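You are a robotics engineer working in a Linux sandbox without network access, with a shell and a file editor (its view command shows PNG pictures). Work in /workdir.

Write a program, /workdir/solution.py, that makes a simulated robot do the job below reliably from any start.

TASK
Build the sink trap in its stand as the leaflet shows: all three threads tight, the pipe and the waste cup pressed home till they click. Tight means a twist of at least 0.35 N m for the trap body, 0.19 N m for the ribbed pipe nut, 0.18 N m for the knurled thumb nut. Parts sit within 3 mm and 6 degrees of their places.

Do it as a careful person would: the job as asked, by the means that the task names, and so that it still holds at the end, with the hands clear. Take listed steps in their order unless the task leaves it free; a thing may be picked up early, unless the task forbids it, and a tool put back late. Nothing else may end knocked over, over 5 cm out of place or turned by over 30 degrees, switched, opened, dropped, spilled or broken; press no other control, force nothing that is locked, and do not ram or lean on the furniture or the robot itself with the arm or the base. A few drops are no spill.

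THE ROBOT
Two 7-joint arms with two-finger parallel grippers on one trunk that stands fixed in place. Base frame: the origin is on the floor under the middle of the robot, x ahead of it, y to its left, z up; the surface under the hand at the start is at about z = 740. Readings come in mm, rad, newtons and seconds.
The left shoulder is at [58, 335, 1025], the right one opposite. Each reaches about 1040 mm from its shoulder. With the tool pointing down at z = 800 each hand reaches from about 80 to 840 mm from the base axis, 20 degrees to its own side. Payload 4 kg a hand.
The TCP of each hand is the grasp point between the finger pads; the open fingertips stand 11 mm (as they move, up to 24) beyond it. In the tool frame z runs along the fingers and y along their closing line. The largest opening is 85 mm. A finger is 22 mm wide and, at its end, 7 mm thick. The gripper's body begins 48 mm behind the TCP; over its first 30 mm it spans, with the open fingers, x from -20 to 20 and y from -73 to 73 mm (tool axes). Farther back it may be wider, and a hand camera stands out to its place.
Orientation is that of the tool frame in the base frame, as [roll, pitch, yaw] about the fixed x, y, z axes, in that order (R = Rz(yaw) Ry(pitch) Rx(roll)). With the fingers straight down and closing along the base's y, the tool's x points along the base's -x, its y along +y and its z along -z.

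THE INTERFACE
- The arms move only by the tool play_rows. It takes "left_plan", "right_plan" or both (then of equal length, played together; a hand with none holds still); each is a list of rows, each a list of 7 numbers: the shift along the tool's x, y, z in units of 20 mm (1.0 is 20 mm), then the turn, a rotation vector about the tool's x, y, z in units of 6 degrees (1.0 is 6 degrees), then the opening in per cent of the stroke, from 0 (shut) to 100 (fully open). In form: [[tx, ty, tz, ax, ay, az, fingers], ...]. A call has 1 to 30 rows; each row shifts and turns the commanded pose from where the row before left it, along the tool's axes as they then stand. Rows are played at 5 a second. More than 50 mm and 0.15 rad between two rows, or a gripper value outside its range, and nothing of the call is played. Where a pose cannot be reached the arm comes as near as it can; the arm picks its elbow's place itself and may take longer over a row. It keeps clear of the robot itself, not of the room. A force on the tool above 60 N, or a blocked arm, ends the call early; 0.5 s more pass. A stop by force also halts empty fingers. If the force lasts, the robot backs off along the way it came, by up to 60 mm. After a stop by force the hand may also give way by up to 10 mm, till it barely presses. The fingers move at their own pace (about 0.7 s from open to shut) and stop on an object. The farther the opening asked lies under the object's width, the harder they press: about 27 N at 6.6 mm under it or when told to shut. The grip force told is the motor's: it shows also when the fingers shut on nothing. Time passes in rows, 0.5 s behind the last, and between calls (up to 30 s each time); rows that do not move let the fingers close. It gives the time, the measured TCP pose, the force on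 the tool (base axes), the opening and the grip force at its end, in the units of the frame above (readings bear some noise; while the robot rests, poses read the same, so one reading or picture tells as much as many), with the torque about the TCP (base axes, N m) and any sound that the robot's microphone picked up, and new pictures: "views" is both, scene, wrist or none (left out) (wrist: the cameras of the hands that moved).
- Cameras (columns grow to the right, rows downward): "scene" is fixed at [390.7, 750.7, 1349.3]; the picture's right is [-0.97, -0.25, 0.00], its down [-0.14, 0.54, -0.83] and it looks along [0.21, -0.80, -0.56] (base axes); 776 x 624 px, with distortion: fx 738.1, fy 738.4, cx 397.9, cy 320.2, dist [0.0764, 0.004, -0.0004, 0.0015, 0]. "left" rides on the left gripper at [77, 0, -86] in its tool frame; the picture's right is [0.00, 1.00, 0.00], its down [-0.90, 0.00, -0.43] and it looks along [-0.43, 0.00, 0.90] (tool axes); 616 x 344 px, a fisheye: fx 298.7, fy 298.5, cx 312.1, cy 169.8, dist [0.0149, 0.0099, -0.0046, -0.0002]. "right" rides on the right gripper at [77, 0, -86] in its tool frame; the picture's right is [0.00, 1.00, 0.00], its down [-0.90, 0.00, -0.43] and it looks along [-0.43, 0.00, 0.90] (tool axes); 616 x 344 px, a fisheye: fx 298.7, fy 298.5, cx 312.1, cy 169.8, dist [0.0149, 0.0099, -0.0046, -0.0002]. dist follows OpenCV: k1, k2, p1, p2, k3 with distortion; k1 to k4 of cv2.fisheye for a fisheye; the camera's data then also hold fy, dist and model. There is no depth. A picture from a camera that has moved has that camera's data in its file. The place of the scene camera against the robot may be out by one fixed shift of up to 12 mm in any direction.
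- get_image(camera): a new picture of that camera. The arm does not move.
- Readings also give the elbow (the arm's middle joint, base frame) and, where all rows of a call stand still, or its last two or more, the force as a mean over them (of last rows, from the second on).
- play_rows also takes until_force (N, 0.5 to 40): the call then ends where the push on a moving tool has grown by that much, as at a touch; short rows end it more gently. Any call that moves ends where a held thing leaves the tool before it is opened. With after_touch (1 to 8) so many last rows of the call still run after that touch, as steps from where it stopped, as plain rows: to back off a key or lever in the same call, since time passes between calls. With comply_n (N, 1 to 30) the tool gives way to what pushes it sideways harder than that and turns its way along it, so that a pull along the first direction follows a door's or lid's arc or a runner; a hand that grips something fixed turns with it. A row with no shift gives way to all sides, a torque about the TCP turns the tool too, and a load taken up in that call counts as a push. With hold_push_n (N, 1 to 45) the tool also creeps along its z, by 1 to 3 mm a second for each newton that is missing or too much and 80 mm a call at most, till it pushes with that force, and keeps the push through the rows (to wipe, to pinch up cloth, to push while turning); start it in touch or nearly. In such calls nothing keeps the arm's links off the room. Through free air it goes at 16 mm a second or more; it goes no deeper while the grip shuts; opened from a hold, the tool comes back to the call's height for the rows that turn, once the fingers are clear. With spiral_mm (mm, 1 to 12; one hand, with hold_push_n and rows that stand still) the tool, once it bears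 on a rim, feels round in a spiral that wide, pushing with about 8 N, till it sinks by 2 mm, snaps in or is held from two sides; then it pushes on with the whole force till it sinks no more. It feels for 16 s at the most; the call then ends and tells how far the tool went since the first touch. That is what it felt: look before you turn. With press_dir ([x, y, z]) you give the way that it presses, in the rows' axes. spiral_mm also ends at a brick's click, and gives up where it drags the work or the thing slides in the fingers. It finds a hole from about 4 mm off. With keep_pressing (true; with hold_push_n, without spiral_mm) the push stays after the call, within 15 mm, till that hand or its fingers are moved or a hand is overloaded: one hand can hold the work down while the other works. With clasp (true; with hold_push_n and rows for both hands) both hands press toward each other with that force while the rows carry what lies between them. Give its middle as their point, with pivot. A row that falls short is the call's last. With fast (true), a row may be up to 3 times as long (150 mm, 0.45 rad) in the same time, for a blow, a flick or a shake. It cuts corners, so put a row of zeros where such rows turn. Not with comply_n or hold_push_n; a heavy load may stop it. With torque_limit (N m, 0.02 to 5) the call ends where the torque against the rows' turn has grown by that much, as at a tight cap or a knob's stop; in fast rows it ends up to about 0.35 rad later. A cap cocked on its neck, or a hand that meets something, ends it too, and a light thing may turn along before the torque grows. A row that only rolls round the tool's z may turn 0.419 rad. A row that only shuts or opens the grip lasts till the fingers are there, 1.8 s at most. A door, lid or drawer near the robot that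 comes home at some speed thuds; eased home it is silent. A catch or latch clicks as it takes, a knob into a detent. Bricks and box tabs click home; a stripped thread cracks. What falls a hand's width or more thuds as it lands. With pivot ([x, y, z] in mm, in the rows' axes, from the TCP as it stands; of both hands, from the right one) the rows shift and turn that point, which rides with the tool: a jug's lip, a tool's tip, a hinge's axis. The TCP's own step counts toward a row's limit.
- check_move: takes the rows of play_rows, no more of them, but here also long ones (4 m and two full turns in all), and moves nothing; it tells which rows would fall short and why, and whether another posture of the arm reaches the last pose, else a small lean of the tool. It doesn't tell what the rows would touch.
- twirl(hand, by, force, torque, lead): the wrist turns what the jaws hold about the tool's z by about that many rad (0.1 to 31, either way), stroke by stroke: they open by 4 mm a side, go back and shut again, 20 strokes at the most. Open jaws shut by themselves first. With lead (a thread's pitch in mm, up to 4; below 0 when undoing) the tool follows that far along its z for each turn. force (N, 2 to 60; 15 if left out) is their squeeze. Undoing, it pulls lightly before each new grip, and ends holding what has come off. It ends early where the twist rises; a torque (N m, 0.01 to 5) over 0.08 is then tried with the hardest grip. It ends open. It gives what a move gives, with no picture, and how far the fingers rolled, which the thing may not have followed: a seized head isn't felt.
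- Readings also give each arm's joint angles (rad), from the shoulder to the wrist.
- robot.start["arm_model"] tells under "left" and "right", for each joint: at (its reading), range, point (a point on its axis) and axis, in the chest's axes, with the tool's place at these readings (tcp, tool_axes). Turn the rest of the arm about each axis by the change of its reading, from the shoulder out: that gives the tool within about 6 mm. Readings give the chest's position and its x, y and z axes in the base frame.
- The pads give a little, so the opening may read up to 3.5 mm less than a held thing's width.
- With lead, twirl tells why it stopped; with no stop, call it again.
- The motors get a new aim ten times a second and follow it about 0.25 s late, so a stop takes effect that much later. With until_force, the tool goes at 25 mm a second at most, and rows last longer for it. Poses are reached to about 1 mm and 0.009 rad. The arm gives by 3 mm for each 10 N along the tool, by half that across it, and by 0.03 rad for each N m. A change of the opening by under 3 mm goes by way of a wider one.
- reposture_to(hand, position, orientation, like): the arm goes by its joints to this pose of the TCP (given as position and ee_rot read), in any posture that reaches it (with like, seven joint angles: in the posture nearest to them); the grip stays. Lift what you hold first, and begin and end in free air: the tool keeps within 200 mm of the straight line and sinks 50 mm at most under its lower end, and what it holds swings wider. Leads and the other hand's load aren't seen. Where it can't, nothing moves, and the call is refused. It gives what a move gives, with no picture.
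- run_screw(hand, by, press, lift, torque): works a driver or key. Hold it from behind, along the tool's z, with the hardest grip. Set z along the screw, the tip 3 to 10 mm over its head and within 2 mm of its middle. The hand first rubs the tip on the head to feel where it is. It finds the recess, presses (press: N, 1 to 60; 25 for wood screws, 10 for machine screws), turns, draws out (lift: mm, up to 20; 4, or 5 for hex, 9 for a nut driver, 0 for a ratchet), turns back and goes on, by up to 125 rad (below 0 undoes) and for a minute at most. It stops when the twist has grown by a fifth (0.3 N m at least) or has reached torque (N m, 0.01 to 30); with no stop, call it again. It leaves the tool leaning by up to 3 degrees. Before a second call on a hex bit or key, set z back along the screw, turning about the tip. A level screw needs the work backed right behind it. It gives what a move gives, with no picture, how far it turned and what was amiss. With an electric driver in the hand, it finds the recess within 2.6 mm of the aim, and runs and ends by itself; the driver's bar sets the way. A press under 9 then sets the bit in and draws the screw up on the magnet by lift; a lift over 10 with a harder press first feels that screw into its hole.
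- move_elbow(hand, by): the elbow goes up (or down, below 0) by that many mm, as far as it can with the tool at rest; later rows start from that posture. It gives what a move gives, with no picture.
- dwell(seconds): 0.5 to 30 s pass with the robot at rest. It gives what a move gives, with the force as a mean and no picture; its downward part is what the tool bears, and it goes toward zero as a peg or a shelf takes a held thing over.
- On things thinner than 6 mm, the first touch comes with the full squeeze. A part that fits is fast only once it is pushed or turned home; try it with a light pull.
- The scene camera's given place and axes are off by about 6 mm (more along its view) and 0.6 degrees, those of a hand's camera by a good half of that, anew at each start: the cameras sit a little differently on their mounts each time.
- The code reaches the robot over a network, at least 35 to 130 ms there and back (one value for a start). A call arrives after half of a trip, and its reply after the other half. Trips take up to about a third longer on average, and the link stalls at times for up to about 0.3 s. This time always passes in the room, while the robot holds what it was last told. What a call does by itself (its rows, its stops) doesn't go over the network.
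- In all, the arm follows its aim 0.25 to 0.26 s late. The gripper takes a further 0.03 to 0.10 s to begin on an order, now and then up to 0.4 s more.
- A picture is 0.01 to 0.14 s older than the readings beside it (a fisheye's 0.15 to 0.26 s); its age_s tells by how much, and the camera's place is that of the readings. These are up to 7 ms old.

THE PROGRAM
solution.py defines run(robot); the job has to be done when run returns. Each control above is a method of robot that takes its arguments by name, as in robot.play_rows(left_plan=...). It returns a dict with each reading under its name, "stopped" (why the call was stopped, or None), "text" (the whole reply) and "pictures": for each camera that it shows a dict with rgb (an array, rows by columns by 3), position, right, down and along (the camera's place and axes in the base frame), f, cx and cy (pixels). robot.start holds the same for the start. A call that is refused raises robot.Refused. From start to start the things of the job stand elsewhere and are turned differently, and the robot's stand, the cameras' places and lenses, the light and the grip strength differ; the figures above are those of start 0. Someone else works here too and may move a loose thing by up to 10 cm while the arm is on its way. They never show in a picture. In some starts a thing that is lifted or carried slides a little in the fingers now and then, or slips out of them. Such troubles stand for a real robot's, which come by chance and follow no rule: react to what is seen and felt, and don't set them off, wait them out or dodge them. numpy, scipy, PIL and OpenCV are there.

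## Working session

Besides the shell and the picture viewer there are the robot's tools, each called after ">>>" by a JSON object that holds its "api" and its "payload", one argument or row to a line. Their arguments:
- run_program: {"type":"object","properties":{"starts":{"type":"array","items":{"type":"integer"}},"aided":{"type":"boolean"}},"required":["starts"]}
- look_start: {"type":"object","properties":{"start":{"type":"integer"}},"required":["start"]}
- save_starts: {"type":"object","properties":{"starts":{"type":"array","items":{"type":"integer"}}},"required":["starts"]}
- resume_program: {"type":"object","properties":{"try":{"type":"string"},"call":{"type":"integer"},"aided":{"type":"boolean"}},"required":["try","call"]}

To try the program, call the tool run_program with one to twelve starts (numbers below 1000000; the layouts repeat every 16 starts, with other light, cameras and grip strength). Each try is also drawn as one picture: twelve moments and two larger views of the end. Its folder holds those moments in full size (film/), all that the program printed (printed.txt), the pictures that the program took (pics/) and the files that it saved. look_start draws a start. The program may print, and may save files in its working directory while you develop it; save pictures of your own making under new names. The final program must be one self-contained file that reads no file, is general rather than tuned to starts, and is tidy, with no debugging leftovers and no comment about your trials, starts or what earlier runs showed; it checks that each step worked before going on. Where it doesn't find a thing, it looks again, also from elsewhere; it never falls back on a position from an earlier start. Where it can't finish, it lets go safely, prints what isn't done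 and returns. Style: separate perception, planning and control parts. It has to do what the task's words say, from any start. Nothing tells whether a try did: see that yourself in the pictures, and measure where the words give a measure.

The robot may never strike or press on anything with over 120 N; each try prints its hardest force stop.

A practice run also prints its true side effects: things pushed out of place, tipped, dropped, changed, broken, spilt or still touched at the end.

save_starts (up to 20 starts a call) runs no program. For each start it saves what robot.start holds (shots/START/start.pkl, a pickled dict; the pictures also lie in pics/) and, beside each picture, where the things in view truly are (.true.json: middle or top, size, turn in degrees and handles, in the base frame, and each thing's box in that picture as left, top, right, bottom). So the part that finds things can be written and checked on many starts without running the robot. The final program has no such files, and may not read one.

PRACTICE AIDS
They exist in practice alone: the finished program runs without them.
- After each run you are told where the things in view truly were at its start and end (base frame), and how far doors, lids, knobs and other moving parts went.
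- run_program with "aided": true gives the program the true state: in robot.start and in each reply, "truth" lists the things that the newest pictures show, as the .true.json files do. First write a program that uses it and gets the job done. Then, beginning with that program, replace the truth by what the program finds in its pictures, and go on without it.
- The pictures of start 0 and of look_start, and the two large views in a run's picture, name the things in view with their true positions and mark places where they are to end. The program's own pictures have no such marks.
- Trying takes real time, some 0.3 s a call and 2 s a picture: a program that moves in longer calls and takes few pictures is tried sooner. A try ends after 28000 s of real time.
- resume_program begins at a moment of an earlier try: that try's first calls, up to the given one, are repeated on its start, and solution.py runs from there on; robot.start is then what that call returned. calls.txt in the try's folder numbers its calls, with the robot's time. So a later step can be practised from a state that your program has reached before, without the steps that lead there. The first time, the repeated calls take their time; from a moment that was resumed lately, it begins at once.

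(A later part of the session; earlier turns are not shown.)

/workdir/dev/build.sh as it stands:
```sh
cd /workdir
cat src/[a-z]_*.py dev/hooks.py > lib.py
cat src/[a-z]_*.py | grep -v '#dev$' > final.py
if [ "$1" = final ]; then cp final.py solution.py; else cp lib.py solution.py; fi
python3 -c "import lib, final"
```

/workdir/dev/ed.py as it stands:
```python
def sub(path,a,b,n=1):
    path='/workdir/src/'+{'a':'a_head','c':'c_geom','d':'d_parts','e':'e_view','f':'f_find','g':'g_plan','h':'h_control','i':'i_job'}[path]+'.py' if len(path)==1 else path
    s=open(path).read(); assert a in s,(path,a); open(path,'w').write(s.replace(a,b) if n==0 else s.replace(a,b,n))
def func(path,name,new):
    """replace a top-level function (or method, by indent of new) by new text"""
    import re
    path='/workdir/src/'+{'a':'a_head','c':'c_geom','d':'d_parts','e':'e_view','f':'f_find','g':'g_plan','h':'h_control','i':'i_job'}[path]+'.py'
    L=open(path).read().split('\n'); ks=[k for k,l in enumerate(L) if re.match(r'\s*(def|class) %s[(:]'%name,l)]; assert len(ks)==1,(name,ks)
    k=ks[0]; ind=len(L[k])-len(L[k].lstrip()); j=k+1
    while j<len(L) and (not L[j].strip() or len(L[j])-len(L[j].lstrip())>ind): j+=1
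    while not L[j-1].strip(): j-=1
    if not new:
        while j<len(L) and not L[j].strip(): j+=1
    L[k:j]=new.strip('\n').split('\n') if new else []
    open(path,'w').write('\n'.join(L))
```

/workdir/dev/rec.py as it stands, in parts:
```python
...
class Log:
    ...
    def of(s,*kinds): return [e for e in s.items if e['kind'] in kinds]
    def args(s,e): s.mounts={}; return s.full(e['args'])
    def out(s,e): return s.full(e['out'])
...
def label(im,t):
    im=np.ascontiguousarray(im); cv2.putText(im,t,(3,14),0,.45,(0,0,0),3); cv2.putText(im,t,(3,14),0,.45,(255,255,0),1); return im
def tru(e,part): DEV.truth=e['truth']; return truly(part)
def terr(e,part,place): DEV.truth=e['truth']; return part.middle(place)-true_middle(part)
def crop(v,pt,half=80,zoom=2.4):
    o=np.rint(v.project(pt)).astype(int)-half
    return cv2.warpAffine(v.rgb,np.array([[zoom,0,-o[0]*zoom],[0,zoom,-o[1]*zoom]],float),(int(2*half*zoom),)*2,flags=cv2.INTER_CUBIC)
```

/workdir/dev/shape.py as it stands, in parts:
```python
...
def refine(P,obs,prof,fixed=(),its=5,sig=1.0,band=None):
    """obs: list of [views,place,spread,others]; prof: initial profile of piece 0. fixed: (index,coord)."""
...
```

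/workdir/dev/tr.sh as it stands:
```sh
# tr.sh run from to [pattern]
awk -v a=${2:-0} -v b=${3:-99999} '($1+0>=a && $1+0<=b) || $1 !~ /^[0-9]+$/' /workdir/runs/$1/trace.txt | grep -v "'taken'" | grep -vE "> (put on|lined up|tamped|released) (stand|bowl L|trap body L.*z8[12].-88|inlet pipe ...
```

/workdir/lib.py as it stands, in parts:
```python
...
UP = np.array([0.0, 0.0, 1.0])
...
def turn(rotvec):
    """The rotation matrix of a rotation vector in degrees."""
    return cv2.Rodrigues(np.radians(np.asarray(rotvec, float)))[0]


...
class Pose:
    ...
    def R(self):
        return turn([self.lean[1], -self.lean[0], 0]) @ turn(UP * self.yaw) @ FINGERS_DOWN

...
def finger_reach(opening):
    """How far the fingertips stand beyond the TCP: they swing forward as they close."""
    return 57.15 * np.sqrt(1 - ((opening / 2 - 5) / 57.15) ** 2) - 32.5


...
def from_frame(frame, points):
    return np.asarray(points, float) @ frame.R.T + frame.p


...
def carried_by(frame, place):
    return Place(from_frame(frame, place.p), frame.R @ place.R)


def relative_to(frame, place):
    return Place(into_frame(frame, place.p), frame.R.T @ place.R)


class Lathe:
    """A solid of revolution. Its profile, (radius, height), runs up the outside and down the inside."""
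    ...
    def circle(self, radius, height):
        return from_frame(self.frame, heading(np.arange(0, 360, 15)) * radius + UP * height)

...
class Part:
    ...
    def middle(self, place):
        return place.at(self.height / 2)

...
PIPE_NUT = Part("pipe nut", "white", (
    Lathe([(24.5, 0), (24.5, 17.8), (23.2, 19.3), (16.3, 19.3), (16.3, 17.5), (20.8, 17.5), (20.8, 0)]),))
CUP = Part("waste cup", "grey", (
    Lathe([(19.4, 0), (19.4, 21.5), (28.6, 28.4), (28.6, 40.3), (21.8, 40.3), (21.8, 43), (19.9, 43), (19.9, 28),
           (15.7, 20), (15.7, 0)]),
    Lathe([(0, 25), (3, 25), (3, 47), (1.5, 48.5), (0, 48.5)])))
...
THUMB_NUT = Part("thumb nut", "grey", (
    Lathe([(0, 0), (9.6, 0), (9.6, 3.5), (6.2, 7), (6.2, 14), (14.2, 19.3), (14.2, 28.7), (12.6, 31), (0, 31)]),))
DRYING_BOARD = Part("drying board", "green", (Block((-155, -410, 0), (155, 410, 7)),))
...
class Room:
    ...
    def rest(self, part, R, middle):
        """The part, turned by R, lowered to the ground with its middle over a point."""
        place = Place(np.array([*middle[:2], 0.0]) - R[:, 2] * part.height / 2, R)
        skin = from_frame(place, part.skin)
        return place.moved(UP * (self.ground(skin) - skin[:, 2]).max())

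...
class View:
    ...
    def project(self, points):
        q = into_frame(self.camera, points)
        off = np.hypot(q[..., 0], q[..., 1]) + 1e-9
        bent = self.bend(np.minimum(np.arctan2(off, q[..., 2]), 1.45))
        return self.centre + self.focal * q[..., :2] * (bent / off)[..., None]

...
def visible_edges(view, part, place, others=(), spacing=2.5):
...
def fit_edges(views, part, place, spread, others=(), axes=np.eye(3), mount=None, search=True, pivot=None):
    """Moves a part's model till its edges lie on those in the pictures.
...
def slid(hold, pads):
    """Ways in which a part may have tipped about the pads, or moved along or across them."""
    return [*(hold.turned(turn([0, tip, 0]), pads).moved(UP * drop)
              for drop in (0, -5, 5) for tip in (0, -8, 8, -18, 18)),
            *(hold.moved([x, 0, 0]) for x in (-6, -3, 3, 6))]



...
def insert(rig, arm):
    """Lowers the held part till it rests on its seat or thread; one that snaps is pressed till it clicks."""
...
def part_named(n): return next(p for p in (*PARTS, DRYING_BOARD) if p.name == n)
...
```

View /workdir/w/o.png

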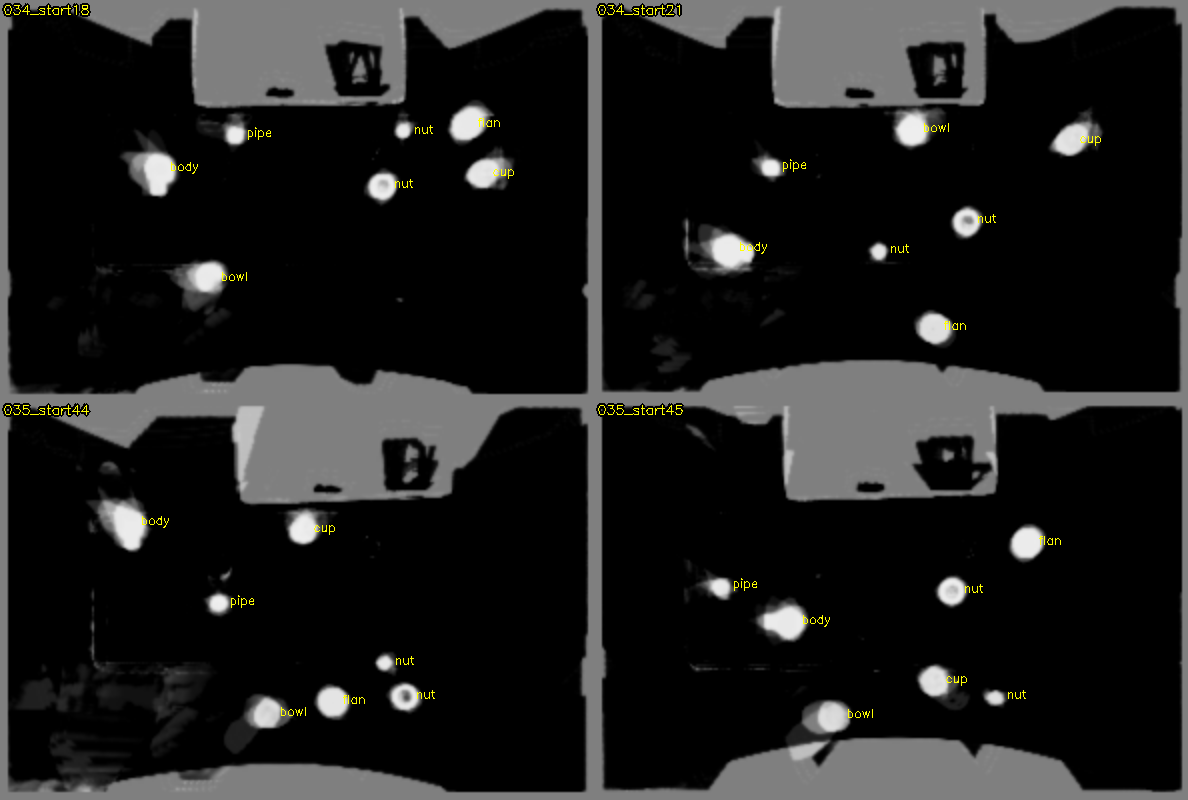

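```bash
cd /workdir && cat w/s4.py dev/shape.py | head -90; cat > w/q5.py <<'E'
import sys,os; sys.path[:0]=['/workdir/dev']
from rec import *
ims=[]
for run in ('034_start30','034_start21','034_start25','034_start27','034_start16'):
    L=Log(run)
    es=[e for e in L.of('find_again') if e['args'][2][1]=='thumb nut'][:1]
    for e in es:
        views,room,part,place,others=L.args(e); out=L.out(e); print(run,out,tru(e,part))
        for v in views:
            m=part.middle(out); im=crop(v,m,45,3.3); ims.append(label(im.copy(),run))
            E=visible_edges(v,part,out); o=np.rint(v.project(m)).astype(int)-45
            for p in E.pixels: cv2.circle(im,tuple(np.int32((p-o)*3.3)),1,(255,0,255),-1)
            ims.append(im)
while len(ims)%4: ims.append(ims[0]*0)
cv2.imwrite('w/o.png',np.vstack([np.hstack(ims[i:i+4]) for i in range(0,len(ims),4)])[...,::-1])
E
python3 w/q5.py
```

```text
import sys; sys.path[:0]=['/workdir/dev']
from rec import *
import shape; shape.__dict__.update({k:v for k,v in lib.__dict__.items() if not k.startswith('__')})
from multiprocessing import Pool
START={BOWL:[(0, 0), (24, 0), (27, 3), (27, 41), (29.3, 46), (29.3, 50), (23, 50), (23, 59),(22.2,62), (20.8, 62),(20.8, 5), (0, 5)],
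 PIPE:[(15.5, 0), (15.5, 78), (14, 78), (14, 0)], THUMB_NUT:[(0, 0), (9.6, 0), (9.6, 3.5), (6.2, 7), (6.2, 14), (13.8, 19.5), (13.8, 29.2), (12.5, 31), (0, 31)],
 BODY:[(28.6, 0), (28.6, 50.5), (24, 56.2), (19.2, 56.2), (19.2, 68), (17.4, 68), (17.4, 43), (25, 43), (25, 0)],
 PIPE_SEAL:[(19.4, 0), (19.4, 5), (18.6, 6), (17, 6), (16.8, 0)]}
def job(name):
    P=part_named(name); obs=[]
    for run in sys.argv[1:]:
        L=Log(run)
        for e in L.items:
            if e['kind'] not in('find_in_hand','find_again','find_upright') or e['out'] is None: continue
            if e['args'][2 if e['kind']=='find_again' else 1][1]!=name: continue
            a=L.args(e); z=.1 if P.round else 2
            if e['kind']=='find_in_hand' and not P.is_seal:
                pl=carried_by(a[0].tool,a[2])
                if np.linalg.norm(terr(e,P,pl))<2.6: obs.append([[a[0]],pl,(.5,.5,.25,1,1,z),()])
            elif e['kind']=='find_again': obs.append([a[0],L.out(e),(1,1,.3,1,1,z),()])
            elif e['kind']=='find_upright': obs.append([[a[0]],L.out(e),(1,1,.3,.3,.3,z),a[3]])
    import io,contextlib; s=io.StringIO()
    with contextlib.redirect_stdout(s):
        print(name,len(obs),[tuple(map(float,r)) for r in P.pieces[0].profile])
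        shape.refine(P,obs[:16],START.get(P,P.pieces[0].profile),its=5,sig=.7,band=P.pieces[0].band or None)
    return s.getvalue()
if __name__=='__main__':
    with Pool(4) as p:
        for r in p.imap(job,[P.name for P in PARTS[1:]]): l=r.split('\n'); print(l[0],l[1][-10:],l[-3][-10:],'\n   ',l[-2])
from data import *
def refine(P,obs,prof,fixed=(),its=5,sig=1.0,band=None):
    """obs: list of [views,place,spread,others]; prof: initial profile of piece 0. fixed: (index,coord)."""
    prof=np.array(prof,float); p0=prof.copy(); n=len(prof); band=None if band is None else np.array(band,float)
    for it in range(its):
        Q=Part(P.name,P.colour,(Lathe(prof,band=() if band is None else band),*P.pieces[1:]))
        m=2*n+2; H=np.zeros((m,m)); g=np.zeros(m); sc=[]
        for o in obs:
            f=fit_edges(o[0],Q,o[1],o[2],o[3],search=True); sc.append(f.edges); o[4:]=[f.place]
            A=[];B=[];y=[];W=[]
            for v in o[0]:
                E=visible_edges(v,Q,f.place,o[3]); 
                if not len(E.points): continue
                off,st=edge_peaks(v,E,Q.colour,5); R=edge_rates(v,E,Q.middle(f.place),np.eye(3))
                w=agreement(off,st,np.zeros(len(off)),[2,1.6,1.3,1.1,1,1,1,1][it]); tot=w.sum(1); aim=(w*off).sum(1)/(tot+1e-9)
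                q=into_frame(f.place,E.points); rh=np.c_[np.hypot(q[:,0],q[:,1]),q[:,2]]; rad=unit(q*[1,1,0])@f.place.R.T
                pr=np.c_[(R[:,:3]*rad).sum(1),R[:,:3]@f.place.axis]; J=np.zeros((len(q),m))
                a=prof; d=np.roll(prof,-1,0)-prof; t=np.clip(((rh[:,None]-a)*d).sum(-1)/(d*d).sum(-1),0,1); ds=np.linalg.norm(a+t[...,None]*d-rh[:,None],axis=-1); k=ds.argmin(1)
                for i in range(len(q)):
                    if band is not None and abs(band[:,1]-rh[i,1]).min()<1e-3: J[i,2*n+abs(band[:,1]-rh[i,1]).argmin()]=pr[i,1]
                    elif ds[i,k[i]]<.02:
                        J[i,2*k[i]:2*k[i]+2]+=pr[i]*(1-t[i,k[i]]); k2=(k[i]+1)%n; J[i,2*k2:2*k2+2]+=pr[i]*t[i,k[i]]
                A.append(J);B.append(R);y.append(aim);W.append(np.minimum(tot,1)*.3)
            if not A: continue
            A,B,y,W=map(np.concatenate,(A,B,y,W)); sp=np.array(o[2],float)
            mv=np.r_[Q.middle(f.place)-Q.middle(o[1]),np.degrees(Rotation.from_matrix(f.place.R@o[1].R.T).as_rotvec())]
            C=np.linalg.inv(B.T*W@B+np.diag(sp**-2)); X=A.T*W@B
            H+=A.T*W@A-X@C@X.T; g+=A.T*W@y-X@C@(B.T*W@y-mv/sp**2)
        pri=np.full(m,sig**-2.)
        for i,c in fixed: pri[2*i+c]=1e6
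        for i in range(n):
            if p0[i,0]==0: pri[2*i]=1e6
            if p0[i,1] in(0,p0[:,1].max()): pri[2*i+1]=1e6
            j=(i+1)%n
            for c in(0,1):
                if p0[i,c]==p0[j,c]:
                    e=np.zeros(m); e[2*i+c]=1; e[2*j+c]=-1; H+=np.outer(e,e)*1e5
        dx=np.linalg.solve(H+np.diag(pri),g-pri*np.r_[(prof-p0).ravel(),0,0])
        prof=prof+dx[:2*n].reshape(-1,2); prof[p0[:,0]==0,0]=0
        if band is not None: band[:,1]+=dx[-2:]
        print(P.name,it,round(np.mean(sc),3),round(min(sc),2))
    print([tuple(float(x) for x in r) for r in prof.round(1)],band)
    return Q
034_start30 L([393.8  93.6 736.4] t5.6 y-0) T(394 96 z740-771 t180 y-122)
034_start21 L([534.  -17.  748.3] t2.7 y-0) T(534 -15 z747-778 t0 y-167)
034_start25 L([ 782.2 -243.5  747. ] t0.0 y0) T(781 -243 z747-778 t0 y-25)
034_start27 L([ 658.2 -202.4  747.2] t2.4 y0) T(659 -203 z747-778 t0 y100)
034_start16 L([784.3   0.8 747. ] t0.0 y0) T(783 1 z747-778 t0 y110)
```

View /workdir/w/o.png

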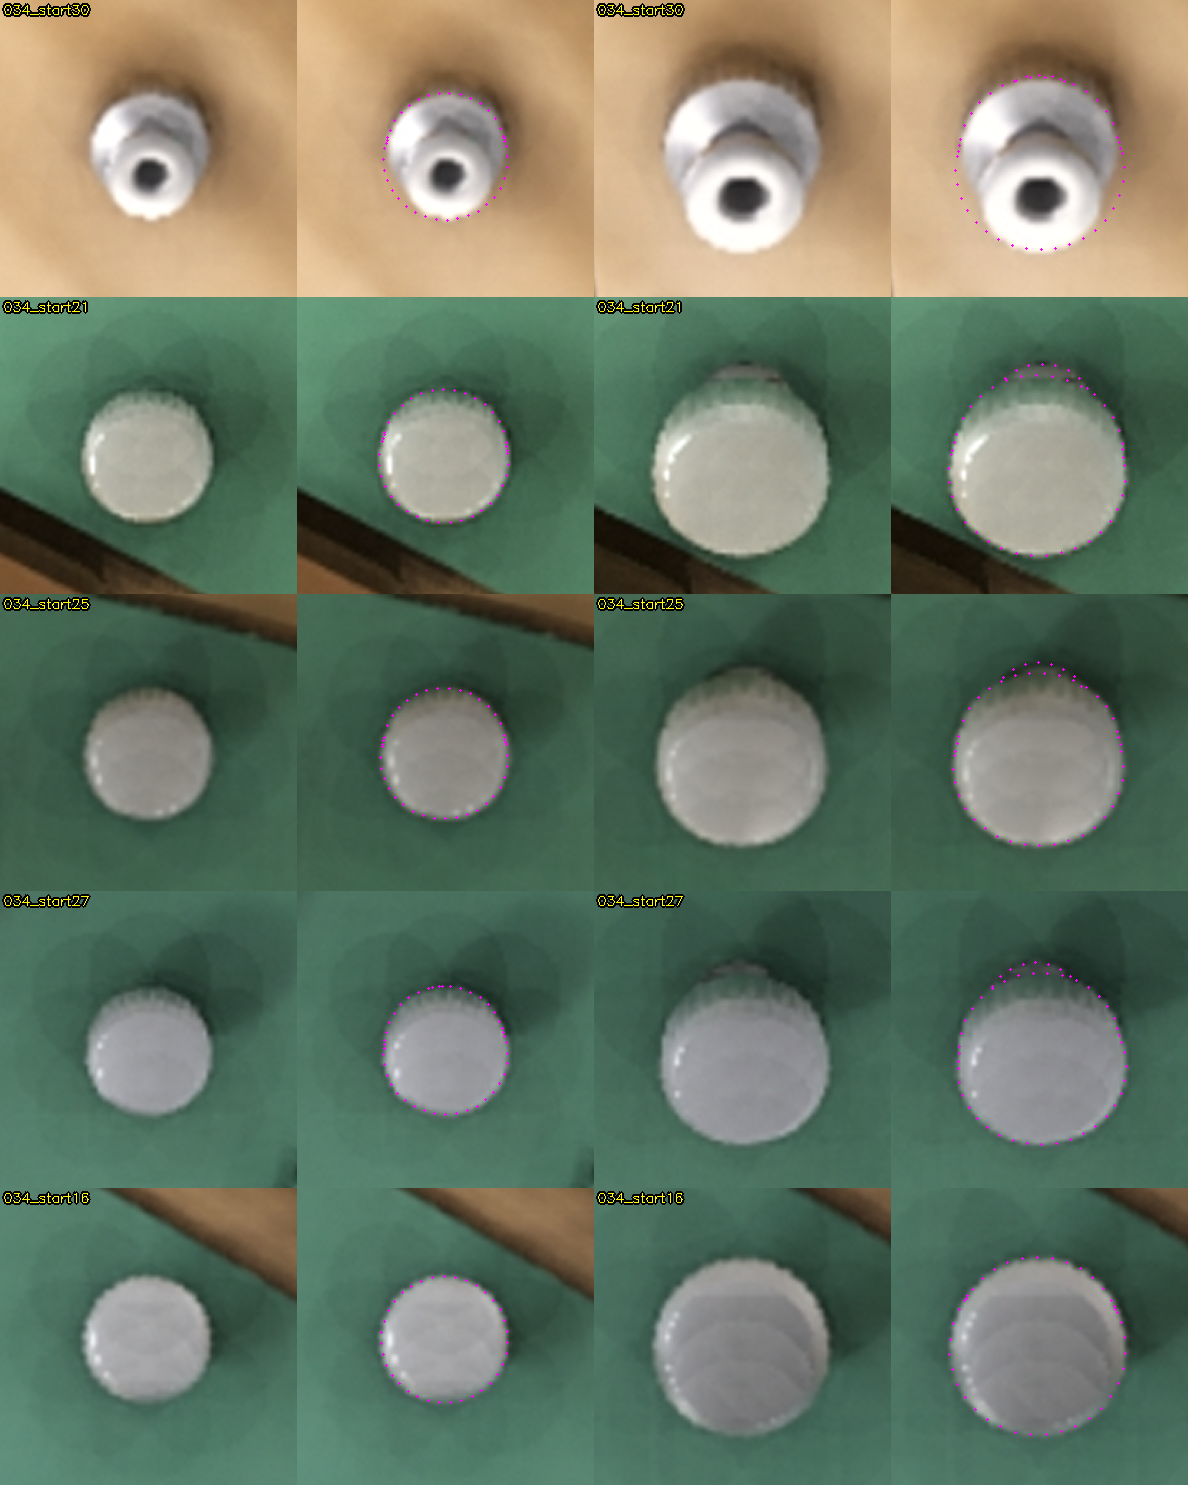

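```bash
cd /workdir && cat > w/s5.py <<'E'
import sys; sys.path[:0]=['/workdir/dev']
from rec import *
import shape,glob,os; shape.__dict__.update({k:v for k,v in lib.__dict__.items() if not k.startswith('__')})
from multiprocessing import Pool
START={THUMB_NUT:[(0,10),(3,10),(3, 0), (9.6, 0), (9.6, 3.5), (6.2, 7), (6.2, 14), (13.9, 19.3), (13.9, 29.8), (9, 31), (0, 31)],
 PIPE_NUT:[(24.2, 0), (24.2, 17.8), (23, 19.3), (16.3, 19.3), (16.3, 17.5), (20.8, 17.5), (20.8, 0)],
 CUP:[(0,20),(15.7,20),(15.7,0),(19.4, 0), (19.4, 21.5), (28.6, 28.4), (28.6, 40.3), (21.8, 40.3), (21.8, 43), (19.9, 43), (19.9, 28),(0,27)]}
def job(name):
    P=part_named(name); obs=[]
    for run in [os.path.basename(d) for d in sorted(glob.glob('runs/034_*'))]:
        L=Log(run); n={}
        for e in L.items:
            if e['kind'] not in('find_in_hand','find_again','find_upright') or e['out'] is None: continue
            if e['args'][2 if e['kind']=='find_again' else 1][1]!=name: continue
            n[e['kind']]=n.get(e['kind'],0)+1
            if n[e['kind']]>1: continue
            a=L.args(e); z=.1 if P.round else 2
            if e['kind']=='find_in_hand' and not P.is_seal:
                pl=carried_by(a[0].tool,a[2])
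                if np.linalg.norm(terr(e,P,pl))<2.6: obs.append([[a[0]],pl,(.5,.5,.25,1,1,z),()])
            elif e['kind']=='find_again':
                pl=L.out(e)
                if run=='034_start30' and P is THUMB_NUT: pl=a[1].rest(P,turn([0,180,0]),pl.p+[0,1,0])
                obs.append([a[0],pl,(1,1,.3,1,1,z),()])
            elif e['kind']=='find_upright': obs.append([[a[0]],L.out(e),(1,1,.3,.3,.3,z),a[3]])
    import io,contextlib; s=io.StringIO()
    with contextlib.redirect_stdout(s):
        print(name,len(obs)); print('old',np.array([fit_edges(o[0],P,o[1],o[2],o[3]).edges for o in obs])*100)
        Q=shape.refine(P,obs,START[P],its=5,sig=.6)
        print('new',np.array([fit_edges(o[0],Q,o[1],o[2],o[3]).edges for o in obs])*100)
        print('n  ',np.array([len(o[0]) for o in obs])*10.)
    return s.getvalue()
if __name__=='__main__':
    with Pool(2) as p:
        for r in p.imap(job,[P.name for P in START]): print(r)
E
OMP_NUM_THREADS=1 python3 w/s5.py
```

```text
thumb nut 13
old [90.7 64.4 81.1 89.1 47.9 49.8 86.7 48.4 71.5 86.7 50.5 90.9 61.5]
thumb nut 0 0.625 0.44
thumb nut 1 0.627 0.42
thumb nut 2 0.628 0.4
thumb nut 3 0.627 0.4
thumb nut 4 0.631 0.41
[(0.0, 10.0), (3.3, 10.0), (3.3, 0.0), (9.7, 0.0), (9.7, 3.5), (6.2, 7.0), (6.2, 14.0), (14.2, 19.4), (14.2, 29.1), (9.0, 31.0), (0.0, 31.0)] None
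new [85.6 55.9 67.8 76.7 44.4 52.3 74.8 41.4 60.4 76.  45.3 79.1 61.2]
n   [20. 10. 10. 20. 10. 10. 20. 10. 10. 20. 10. 10. 20.]

pipe nut 16
old [81.8 46.8 74.  79.9 44.3 78.6 80.1 56.3 81.7 59.9 76.4 46.5 89.5 51.4 80.  52.3]
pipe nut 0 0.656 0.41
pipe nut 1 0.651 0.43
pipe nut 2 0.565 0.41
pipe nut 3 0.554 0.41
pipe nut 4 0.555 0.41
[(24.6, 0.0), (24.6, 17.6), (22.8, 19.3), (16.3, 19.3), (16.3, 19.0), (20.5, 19.0), (20.5, 0.0)] None
new [66.1 41.4 60.4 66.2 43.7 62.3 65.1 49.2 65.8 49.8 62.6 43.9 57.2 43.4 65.  46.4]
n   [20. 10. 20. 20. 10. 20. 20. 10. 20. 10. 20. 10. 20. 10. 20. 10.]

waste cup 23
old [68.2 63.4 71.1 63.7 54.3 64.5 67.1 60.3 69.7 74.4 65.8 78.7 69.3 67.  71.3 61.7 69.7 73.5 63.  69.8 65.4 59.9 68.4]
waste cup 0 0.65 0.54
waste cup 1 0.658 0.55
waste cup 2 0.661 0.56
waste cup 3 0.663 0.55
waste cup 4 0.666 0.55
[(0.0, 20.0), (15.7, 20.0), (15.7, -0.0), (19.5, -0.0), (19.5, 21.5), (28.5, 28.2), (28.5, 40.1), (21.6, 40.1), (21.6, 43.0), (19.9, 43.0), (19.9, 26.9), (0.0, 27.0)] None
new [70.6 66.  69.5 62.8 55.5 64.2 67.6 58.2 68.  73.8 66.6 73.8 72.2 66.1 70.1 62.1 67.6 72.5 64.2 67.9 64.6 60.1 67.2]
n   [20. 10. 10. 20. 10. 10. 20. 10. 10. 20. 10. 10. 20. 10. 20. 10. 10. 20. 10. 10. 20. 10. 10.]
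```

```bash
cd /workdir && python3 - <<'E'
import sys; sys.path.insert(0,'dev')
from ed import *
sub('d','''    Lathe([(19.4, 0), (19.4, 21.5), (28.6, 28.4), (28.6, 40.3), (21.8, 40.3), (21.8, 43), (19.9, 43), (19.9, 28),
           (15.7, 20), (15.7, 0)]),''','''    Lathe([(0, 20), (15.7, 20), (15.7, 0), (19.5, 0), (19.5, 21.5), (28.5, 28.2), (28.5, 40.2), (21.7, 40.2),
           (21.7, 43), (19.9, 43), (19.9, 27), (0, 27)]),''')
sub('d','''    Lathe([(0, 0), (9.6, 0), (9.6, 3.5), (6.2, 7), (6.2, 14), (14.2, 19.3), (14.2, 28.7), (12.6, 31), (0, 31)]),))''',
'''    Lathe([(0, 10), (3.2, 10), (3.2, 0), (9.6, 0), (9.6, 3.5), (6.2, 7), (6.2, 14), (14.1, 19.3), (14.1, 28.7),
           (12.5, 31), (0, 31)]),))''')
E
sh dev/build.sh; cat > w/q6.py <<'E'
import sys,os,glob; sys.path[:0]=['/workdir/dev']
from rec import *
from multiprocessing import Pool
def one(run):
    L=Log(run); out=[]; ims=[]; n={}
    for e in L.of('find_in_hand'):
        view,part,hold=L.args(e)
        n[part]=n.get(part,0)+1
        if part.is_seal or n[part]>2: continue
        pads = UP * (finger_reach(view.opening) - 8)
        spread=(0.45, 0.4, 1.5, 0.7, 3, 0.1 if part.round else 3)
        ff=lambda g: fit_edges([view], part, carried_by(view.tool, g), spread, axes=view.tool.R, pivot=from_frame(view.tool, pads))
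        f=ff(hold)
        if f.edges>=.62: continue
        r=max((ff(g) for g in slid(hold,pads)),key=lambda f:f.edges)
        rel=relative_to(view.tool,r.place); ang=np.degrees(Rotation.from_matrix(rel.R@hold.R.T).as_rotvec())[1]
        out.append('%s %-12s first %.2f rival %.2f (+%.2f) tip %.0f d%s | err prior %s first %s rival %s'%(run[4:],part.name,f.edges,r.edges,r.edges-f.edges,ang,part.middle(rel)-part.middle(hold),terr(e,part,carried_by(view.tool,hold)),terr(e,part,f.place),terr(e,part,r.place)))
        if r.edges-f.edges>.07:
            c=view.project(part.middle(f.place)); im=crop(view,part.middle(f.place),110,1.8); o=np.rint(c).astype(int)-110
            for pl,col in ((f.place,(255,0,255)),(r.place,(0,255,255))):
                for p in visible_edges(view,part,pl).pixels: cv2.circle(im,tuple(np.int32((p-o)*1.8)),1,col,-1)
            ims.append(label(im,run[4:]+part.name+' %.2f %.2f'%(f.edges,r.edges)))
    return out,ims
ims=[]
with Pool(2) as P:
    for o,i in P.imap(one,[os.path.basename(d) for d in sorted(glob.glob('runs/03[345]_*'))]):
        for l in o: print(l)
        ims+=i
while len(ims)%3: ims.append(ims[0]*0)
cv2.imwrite('w/o.png',np.vstack([np.hstack(ims[i:i+3]) for i in range(0,len(ims),3)])[...,::-1])
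E
OMP_NUM_THREADS=1 python3 w/q6.py > w/q6.txt; sort -t+ -k2 -r w/q6.txt | grep '+0\.' | head -24 | sed -E 's/  +/ /g; s/\[ /[/g'; wc -l w/q6.txt
```

```text
start45 waste cup first 0.40 rival 0.60 (+0.20) tip 0 d[0.2 -0.9 7.3] | err prior [0.2 0.4 7.7] first [-0.5 1. 3.3] rival [-0.1 1.2 0.4]
start16 inlet pipe first 0.44 rival 0.50 (+0.06) tip 3 d[3.5 -0.2 -1.7] | err prior [-1.4 0.4 -0.2] first [-1.4 0.3 -1.3] rival [2. -1.4 -1.1]
start21 thumb nut first 0.50 rival 0.56 (+0.06) tip -9 d[-2.3 0.1 2.6] | err prior [-3.9 -4. -3.5] first [-3.3 -3.7 -4.3] rival [-4.8 -5. -6.7]
start18 trap body first 0.58 rival 0.63 (+0.05) tip 1 d[0.9 -0. -0.7] | err prior [0.5 -0.1 -0.2] first [1.1 -0.5 0.1] rival [1.3 -0.6 0.5]
start21 waste flange first 0.60 rival 0.65 (+0.05) tip -0 d[-0.9 0.7 0.9] | err prior [-0.2 -0.2 -0.4] first [0.1 -0.7 0.2] rival [-0.4 -1.4 -1.3]
start21 thumb nut first 0.44 rival 0.48 (+0.04) tip 3 d[-2. 0.1 2. ] | err prior [-0.5 0.2 1.4] first [-0.3 0.1 1.3] rival [-1.9 -1.3 -0.7]
start20 trap body first 0.55 rival 0.60 (+0.04) tip 0 d[1.5 1.2 -1.1] | err prior [-0.2 -0.4 -0. ] first [-0. -1.8 0.1] rival [0.5 -2.2 1.1]
start19 pipe nut first 0.48 rival 0.51 (+0.04) tip -1 d[0.6 0. -1.5] | err prior [-0.4 1. -0. ] first [-0.4 0.9 0.7] rival [-0.1 0.6 1.5]
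start0 pipe nut first 0.53 rival 0.56 (+0.03) tip 3 d[-0.7 0.1 0.4] | err prior [0.8 0.5 0.3] first [0.7 0.4 0.2] rival [0.2 0.1 -0.1]
start36 inlet pipe first 0.56 rival 0.59 (+0.03) tip 2 d[0.8 -0.7 -0.1] | err prior [0.1 0. 0.1] first [0.3 0.5 0.2] rival [0.9 0.7 0.2]
start3 stand first 0.59 rival 0.62 (+0.03) tip 0 d[0.4 0.4 1.7] | err prior [0.7 0.2 -0. ] first [0.6 -0.4 -0.6] rival [0.4 -0.2 -1.7]
start21 trap body first 0.47 rival 0.50 (+0.03) tip 0 d[1.3 0.8 -1.2] | err prior [-0.5 -0.2 0.3] first [-0.4 -1.2 0.5] rival [-0.1 -1.7 1.5]
start30 trap body first 0.59 rival 0.61 (+0.03) tip 0 d[1.1 0.8 -1.4] | err prior [-0.2 -0.6 -0.4] first [-0.2 -1.6 0.1] rival [0.3 -1.9 1. ]
start17 trap body first 0.59 rival 0.62 (+0.03) tip 0 d[0.1 -0. -0.8] | err prior [-0.7 -0.1 0.1] first [-0.7 -0. 0.8] rival [-0.6 -0.1 0.8]
start7 thumb nut first 0.48 rival 0.52 (+0.03) tip -10 d[-0.4 -0.1 2.9] | err prior [-0.9 1.4 -0.3] first [-0.9 1.2 -0.7] rival [-0.9 1.7 -3.2]
start25 stand first 0.54 rival 0.57 (+0.03) tip -1 d[1.4 0.4 0.7] | err prior [0. 0.2 -1.3] first [0.4 -1.2 -1.9] rival [0.5 -1.3 -2. ]
start16 waste flange first 0.60 rival 0.62 (+0.03) tip -1 d[-2.7 0.5 2.2] | err prior [0.9 0.3 -0.2] first [1.1 -0. 1.1] rival [-1.1 -1.5 -2.4]
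start30 pipe nut first 0.52 rival 0.55 (+0.03) tip -1 d[0.6 0.5 -0.8] | err prior [-0.4 0. 0. ] first [-0.2 -0.4 -0. ] rival [0.3 -0.1 0.9]
start0 inlet pipe first 0.51 rival 0.54 (+0.03) tip -1 d[0. -0.3 -0.6] | err prior [-0.5 0. -1. ] first [-0.5 0.3 -0.9] rival [0. 0. -0.5]
start16 pipe nut first 0.46 rival 0.49 (+0.02) tip 3 d[-0.9 0.8 0.6] | err prior [0.9 0.7 0.4] first [1. 0. 0.3] rival [0.5 -0.4 -0.2]
start20 inlet pipe first 0.53 rival 0.55 (+0.02) tip 2 d[1.4 1. -1. ] | err prior [0.3 -0.3 -0.4] first [-0.1 -0.7 -0. ] rival [1. -1.9 0.6]
start37 inlet pipe first 0.53 rival 0.55 (+0.02) tip 1 d[0.3 0.5 0. ] | err prior [0.1 -0.7 -0.4] first [0.1 -1. -0.2] rival [0.5 -1.2 -0.5]
start27 inlet pipe first 0.56 rival 0.58 (+0.02) tip 1 d[-0.3 -0.3 0.5] | err prior [0.1 0.1 -0.5] first [0.1 0.3 -0.5] rival [-0. 0.5 -1. ]
start11 pipe nut first 0.43 rival 0.46 (+0.02) tip 1 d[0.2 0.3 -0.2] | err prior [1.9 0.3 1.3] first [2.1 0.1 1.3] rival [2.1 0.1 1.6]
82 w/q6.txt
```

View /workdir/w/o.png

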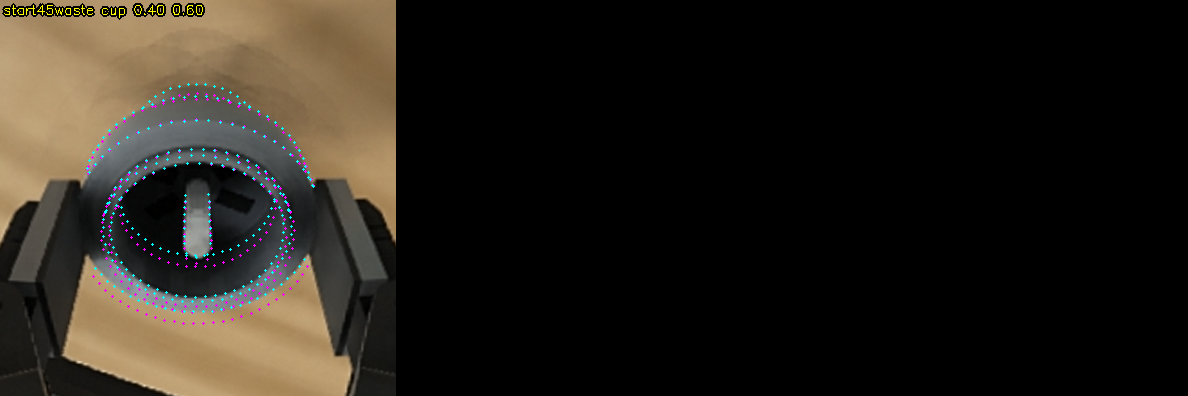

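```bash
cd /workdir && W=330 sh dev/tr.sh 034_start24 385 470 | head -30; grep -h "refused\|short" runs/03[45]*/trace.txt | cut -c1-250 | sort | uniq -c | sort -rn | head
```

```text
 393 #207 turning left 0
 393 #207 == turn the outlet along the stand
 400 #210 upright trap body [-1.5 -0.2 0.] yaw 3.7 edges 0.60/277
 400 #210 > tower trap body L([590.6 1.5 821.] t0.0 y159) err [1.5 1.1 0.] T(589 0 z821-889 t0 y166)
 400 #210 upright stand [0.1 -0.3 -0.1] yaw 0.2 edges 0.71/166
 400 #210 outlet off by 68.5 T(589 0 z821-889 t0 y166) T(589 0 z747-791 t0 y-90)
 409 #214 shut 38.1 30.7 [-0.7 0.3 -0.6] [0. -0. -0.] []
 418 #219 upright trap body [-0.4 0.4 0.] yaw -0.7 edges 0.58/276
 418 #219 > tower trap body L([590.3 1.9 821.] t0.0 y90) err [0.8 1.3 0.] T(589 1 z821-889 t0 y98)
 418 #219 upright stand [0.3 -0.8 -0.1] yaw -0.5 edges 0.70/201
 418 #219 outlet off by -0.1 T(589 1 z821-889 t0 y98) T(589 0 z747-791 t0 y-90)
 418 #219 == put on the inlet pipe
 418 #219 grasp inlet pipe None
 422 #222 grasp inlet pipe ('right', P([418.9 250.3 766.2] y-180 l[52. -0.]), 38, 47)
 427 #223 ! ['right hand out of reach, approached as far as the arm can: row 17 (row 17: the arm would meet the other arm; short by 3.0 mm and 0.0 rad)']
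 427 #223 travel fell short [('right', P([332.7 228.7 840.5] y-180 l[50. -0.]), P([332.7 250.4 834.5] y-180 l[52. -0.]))]
 428 #224 ! ['right hand out of reach, approached as far as the arm can: row 1 (row 1: the arm would meet the other arm; short by 23.0 mm and 0.035 rad)']
 428 #224 travel fell short [('right', P([332.6 228.5 840.3] y-180 l[50. 0.]), P([332.7 250.4 834.5] y-180 l[52. -0.]))]
 429 #225 ! ['right hand out of reach, approached as far as the arm can: row 1 (row 1: the arm would meet the other arm; short by 23.0 mm and 0.035 rad)']
 429 #225 travel fell short [('right', P([332.6 228.5 840.4] y-180 l[50. 0.]), P([332.7 250.4 834.5] y-180 l[52. -0.]))]
 429 #225 PRINT While trying to put on the inlet pipe: a hand did not get to its goal.
 433 #228 ! ['right hand out of reach, approached as far as the arm can: row 1 (row 1: the arm would meet the other arm; short by 35.0 mm and 0.0 rad)']
 440 #231 == put on the inlet pipe
 440 #231 grasp inlet pipe None
 440 #233 grasp inlet pipe ('right', P([418.9 250.3 766.2] y-180 l[52. -0.]), 38, 47)
 445 #234 ! ['right hand out of reach, approached as far as the arm can: row 18 (row 18: the arm would meet the other arm; short by 21.0 mm and 0.035 rad)']
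 445 #234 travel fell short [('right', P([332.7 229.3 842.] y-180 l[50. -0.]), P([332.7 250.4 834.5] y-180 l[52. -0.]))]
 446 #235 ! ['right hand out of reach, approached as far as the arm can: row 1 (row 1: the arm would meet the other arm; short by 23.0 mm and 0.035 rad)']
 446 #235 travel fell short [('right', P([332.7 229. 842.5] y-180 l[50. 0.]), P([332.7 250.4 834.5] y-180 l[52. -0.]))]
 447 #236 ! ['right hand out of reach, approached as far as the arm can: row 1 (row 1: the arm would meet the other arm; short by 23.0 mm and 0.035 rad)']
      1  486 #261   ! ['right hand out of reach, approached as far as the arm can: row 1 (row 1: the arm would meet the other arm; short by 33.0 mm and 0.0 rad)']
      1  482 #258   travel fell short [('right', P([334.4 229.6 838.8] y-180 l[50. -0.]), P([332.7 250.4 834.5] y-180 l[52. -0.]))]
      1  482 #258   ! ['right hand out of reach, approached as far as the arm can: row 1 (row 1: the arm would meet the other arm; short by 21.0 mm and 0.035 rad)']
      1  481 #257   travel fell short [('right', P([334.4 229.6 838.7] y-180 l[50. -0.]), P([332.7 250.4 834.5] y-180 l[52. -0.]))]
      1  481 #257   ! ['right hand out of reach, approached as far as the arm can: row 1 (row 1: the arm would meet the other arm; short by 21.0 mm and 0.035 rad)']
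      1  480 #256   travel fell short [('right', P([334.4 229.4 838.8] y-180 l[50. -0.]), P([332.7 250.4 834.5] y-180 l[52. -0.]))]
      1  480 #256   ! ['right hand out of reach, approached as far as the arm can: row 18 (row 18: the arm would meet the other arm; short by 21.0 mm and 0.035 rad)']
      1  464 #247   travel fell short [('right', P([333.9 227.7 843.6] y-180 l[50.  0.]), P([332.7 250.4 834.5] y-180 l[52. -0.]))]
      1  464 #247   ! ['right hand out of reach, approached as far as the arm can: row 1 (row 1: the arm would meet the other arm; short by 26.0 mm and 0.035 rad)']
      1  463 #246   travel fell short [('right', P([333.8 227.7 843.6] y-180 l[50.  0.]), P([332.7 250.4 834.5] y-180 l[52. -0.]))]
```

```bash
cd /workdir && grep -h " seal .* seated" runs/03[45]*/trace.txt | sed -E 's/^ *[0-9]+ #[0-9]+ +seal //; s/  +/ /g' | awk '{print}' | sort | awk 'NR%2==0' | cut -c1-120 | head -70
```

```text
bowl seal seated 0.53 [-1.6 -1.2 0.4] t0.9 best 0.71 [-1. -1.9 6.9] t13.9
bowl seal seated 0.63 [-1.5 -0.5 -0.4] t1.4 best 0.84 [-1.1 -0.5 5.9] t14.3
bowl seal seated 0.66 [-1.4 -1.4 -0. ] t0.8 best 0.83 [-1. -1.4 6.2] t12.2
bowl seal seated 0.77 [0.1 0.1 4.6] t5.1 best 0.77 [0.1 0.1 4.6] t5.1
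bowl seal seated 0.81 [ 0.7 1.6 -0.4] t1.1 best 0.81 [ 0.7 1.6 -0.4] t1.1
bowl seal seated 0.85 [-0.3 0. -0.2] t1.3 best 0.85 [-0.3 0. -0.2] t1.3
bowl seal seated 0.86 [0. 0.9 0.4] t1.3 best 0.86 [0. 0.9 0.4] t1.3
bowl seal seated 0.88 [ 0.5 -0.1 0.1] t1.0 best 0.88 [ 0.5 -0.1 0.1] t1.0
bowl seal seated 0.89 [-0.7 -0.3 -0.2] t1.0 best 0.89 [-0.7 -0.3 -0.2] t1.0
bowl seal seated 0.91 [-0.7 -0.3 -0.3] t1.0 best 0.91 [-0.7 -0.3 -0.3] t1.0
bowl seal seated 0.92 [ 0. 0.2 -0.1] t0.9 best 0.92 [ 0. 0.2 -0.1] t0.9
bowl seal seated 0.92 [-0.5 -0.5 0.6] t0.9 best 0.92 [-0.5 -0.5 0.6] t0.9
bowl seal seated 0.93 [-0.5 -0.3 0. ] t0.8 best 0.93 [-0.5 -0.3 0. ] t0.8
pipe seal seated 0.29 [ 0. 1.7 -0.2] t0.5 best 0.83 [-0.6 0. 48.2] t19.5
pipe seal seated 0.35 [-0.6 -1.2 -0.1] t0.7 best 0.78 [-0.4 -0.4 47.4] t17.2
pipe seal seated 0.38 [-0.6 1.3 -0.2] t0.7 best 0.38 [-0.6 1.3 -0.2] t0.7
pipe seal seated 0.38 [-1.1 0.3 0.1] t0.1 best 0.51 [ 0.2 -2.6 47.6] t17.3
pipe seal seated 0.39 [ 0.1 -0.4 -0.2] t1.1 best 0.73 [ 0.4 -0.1 47.1] t23.5
pipe seal seated 0.39 [-0.9 -2.1 0.2] t0.4 best 0.81 [-0.4 -0.6 48.7] t16.4
pipe seal seated 0.43 [-0.6 -0.6 -0.1] t1.4 best 0.83 [-0.1 -0.2 48.5] t17.0
pipe seal seated 0.45 [-1.1 -1.4 0. ] t0.9 best 0.82 [-0.3 -0.5 48.7] t17.7
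pipe seal seated 0.46 [-2.1 0.7 -0.2] t0.9 best 0.46 [-2.1 0.7 -0.2] t0.9
pipe seal seated 0.47 [-0.6 0.1 -0. ] t1.2 best 0.77 [-0.3 -0.2 47.8] t20.9
pipe seal seated 0.49 [-1.4 1.5 -0.2] t0.7 best 0.49 [-1.4 1.5 -0.2] t0.7
pipe seal seated 0.51 [ 0.4 0. -0.1] t1.1 best 0.51 [ 0.4 0. -0.1] t1.1
pipe seal seated 0.54 [ 1.3 1.3 -0.4] t0.4 best 0.54 [ 1.3 1.3 -0.4] t0.4
pipe seal seated 0.84 [-0.3 1.1 -0. ] t0.6 best 0.84 [-0.3 1.1 -0. ] t0.6
pipe seal seated 0.85 [-1.5 -1.3 0.2] t0.7 best 0.85 [-1.5 -1.3 0.2] t0.7
pipe seal seated 0.87 [-0.3 -0.2 0. ] t0.5 best 0.87 [-0.3 -0.2 0. ] t0.5
pipe seal seated 0.90 [-0.2 -0.2 0. ] t0.2 best 0.90 [-0.2 -0.2 0. ] t0.2
sink gasket seated 0.60 [ 0.3 0.5 -2.8] t3.2 best 0.60 [ 0.3 0.5 -2.8] t3.2
sink gasket seated 0.80 [ 0.2 -0.2 -0.3] t1.3 best 0.80 [ 0.2 -0.2 -0.3] t1.3
sink gasket seated 0.87 [ 0.4 0. -0. ] t1.2 best 0.87 [ 0.4 0. -0. ] t1.2
sink gasket seated 0.88 [ 0.4 -0.1 -0.2] t1.6 best 0.88 [ 0.4 -0.1 -0.2] t1.6
sink gasket seated 0.89 [ 0.3 -0.2 -0.6] t1.4 best 0.89 [ 0.3 -0.2 -0.6] t1.4
```

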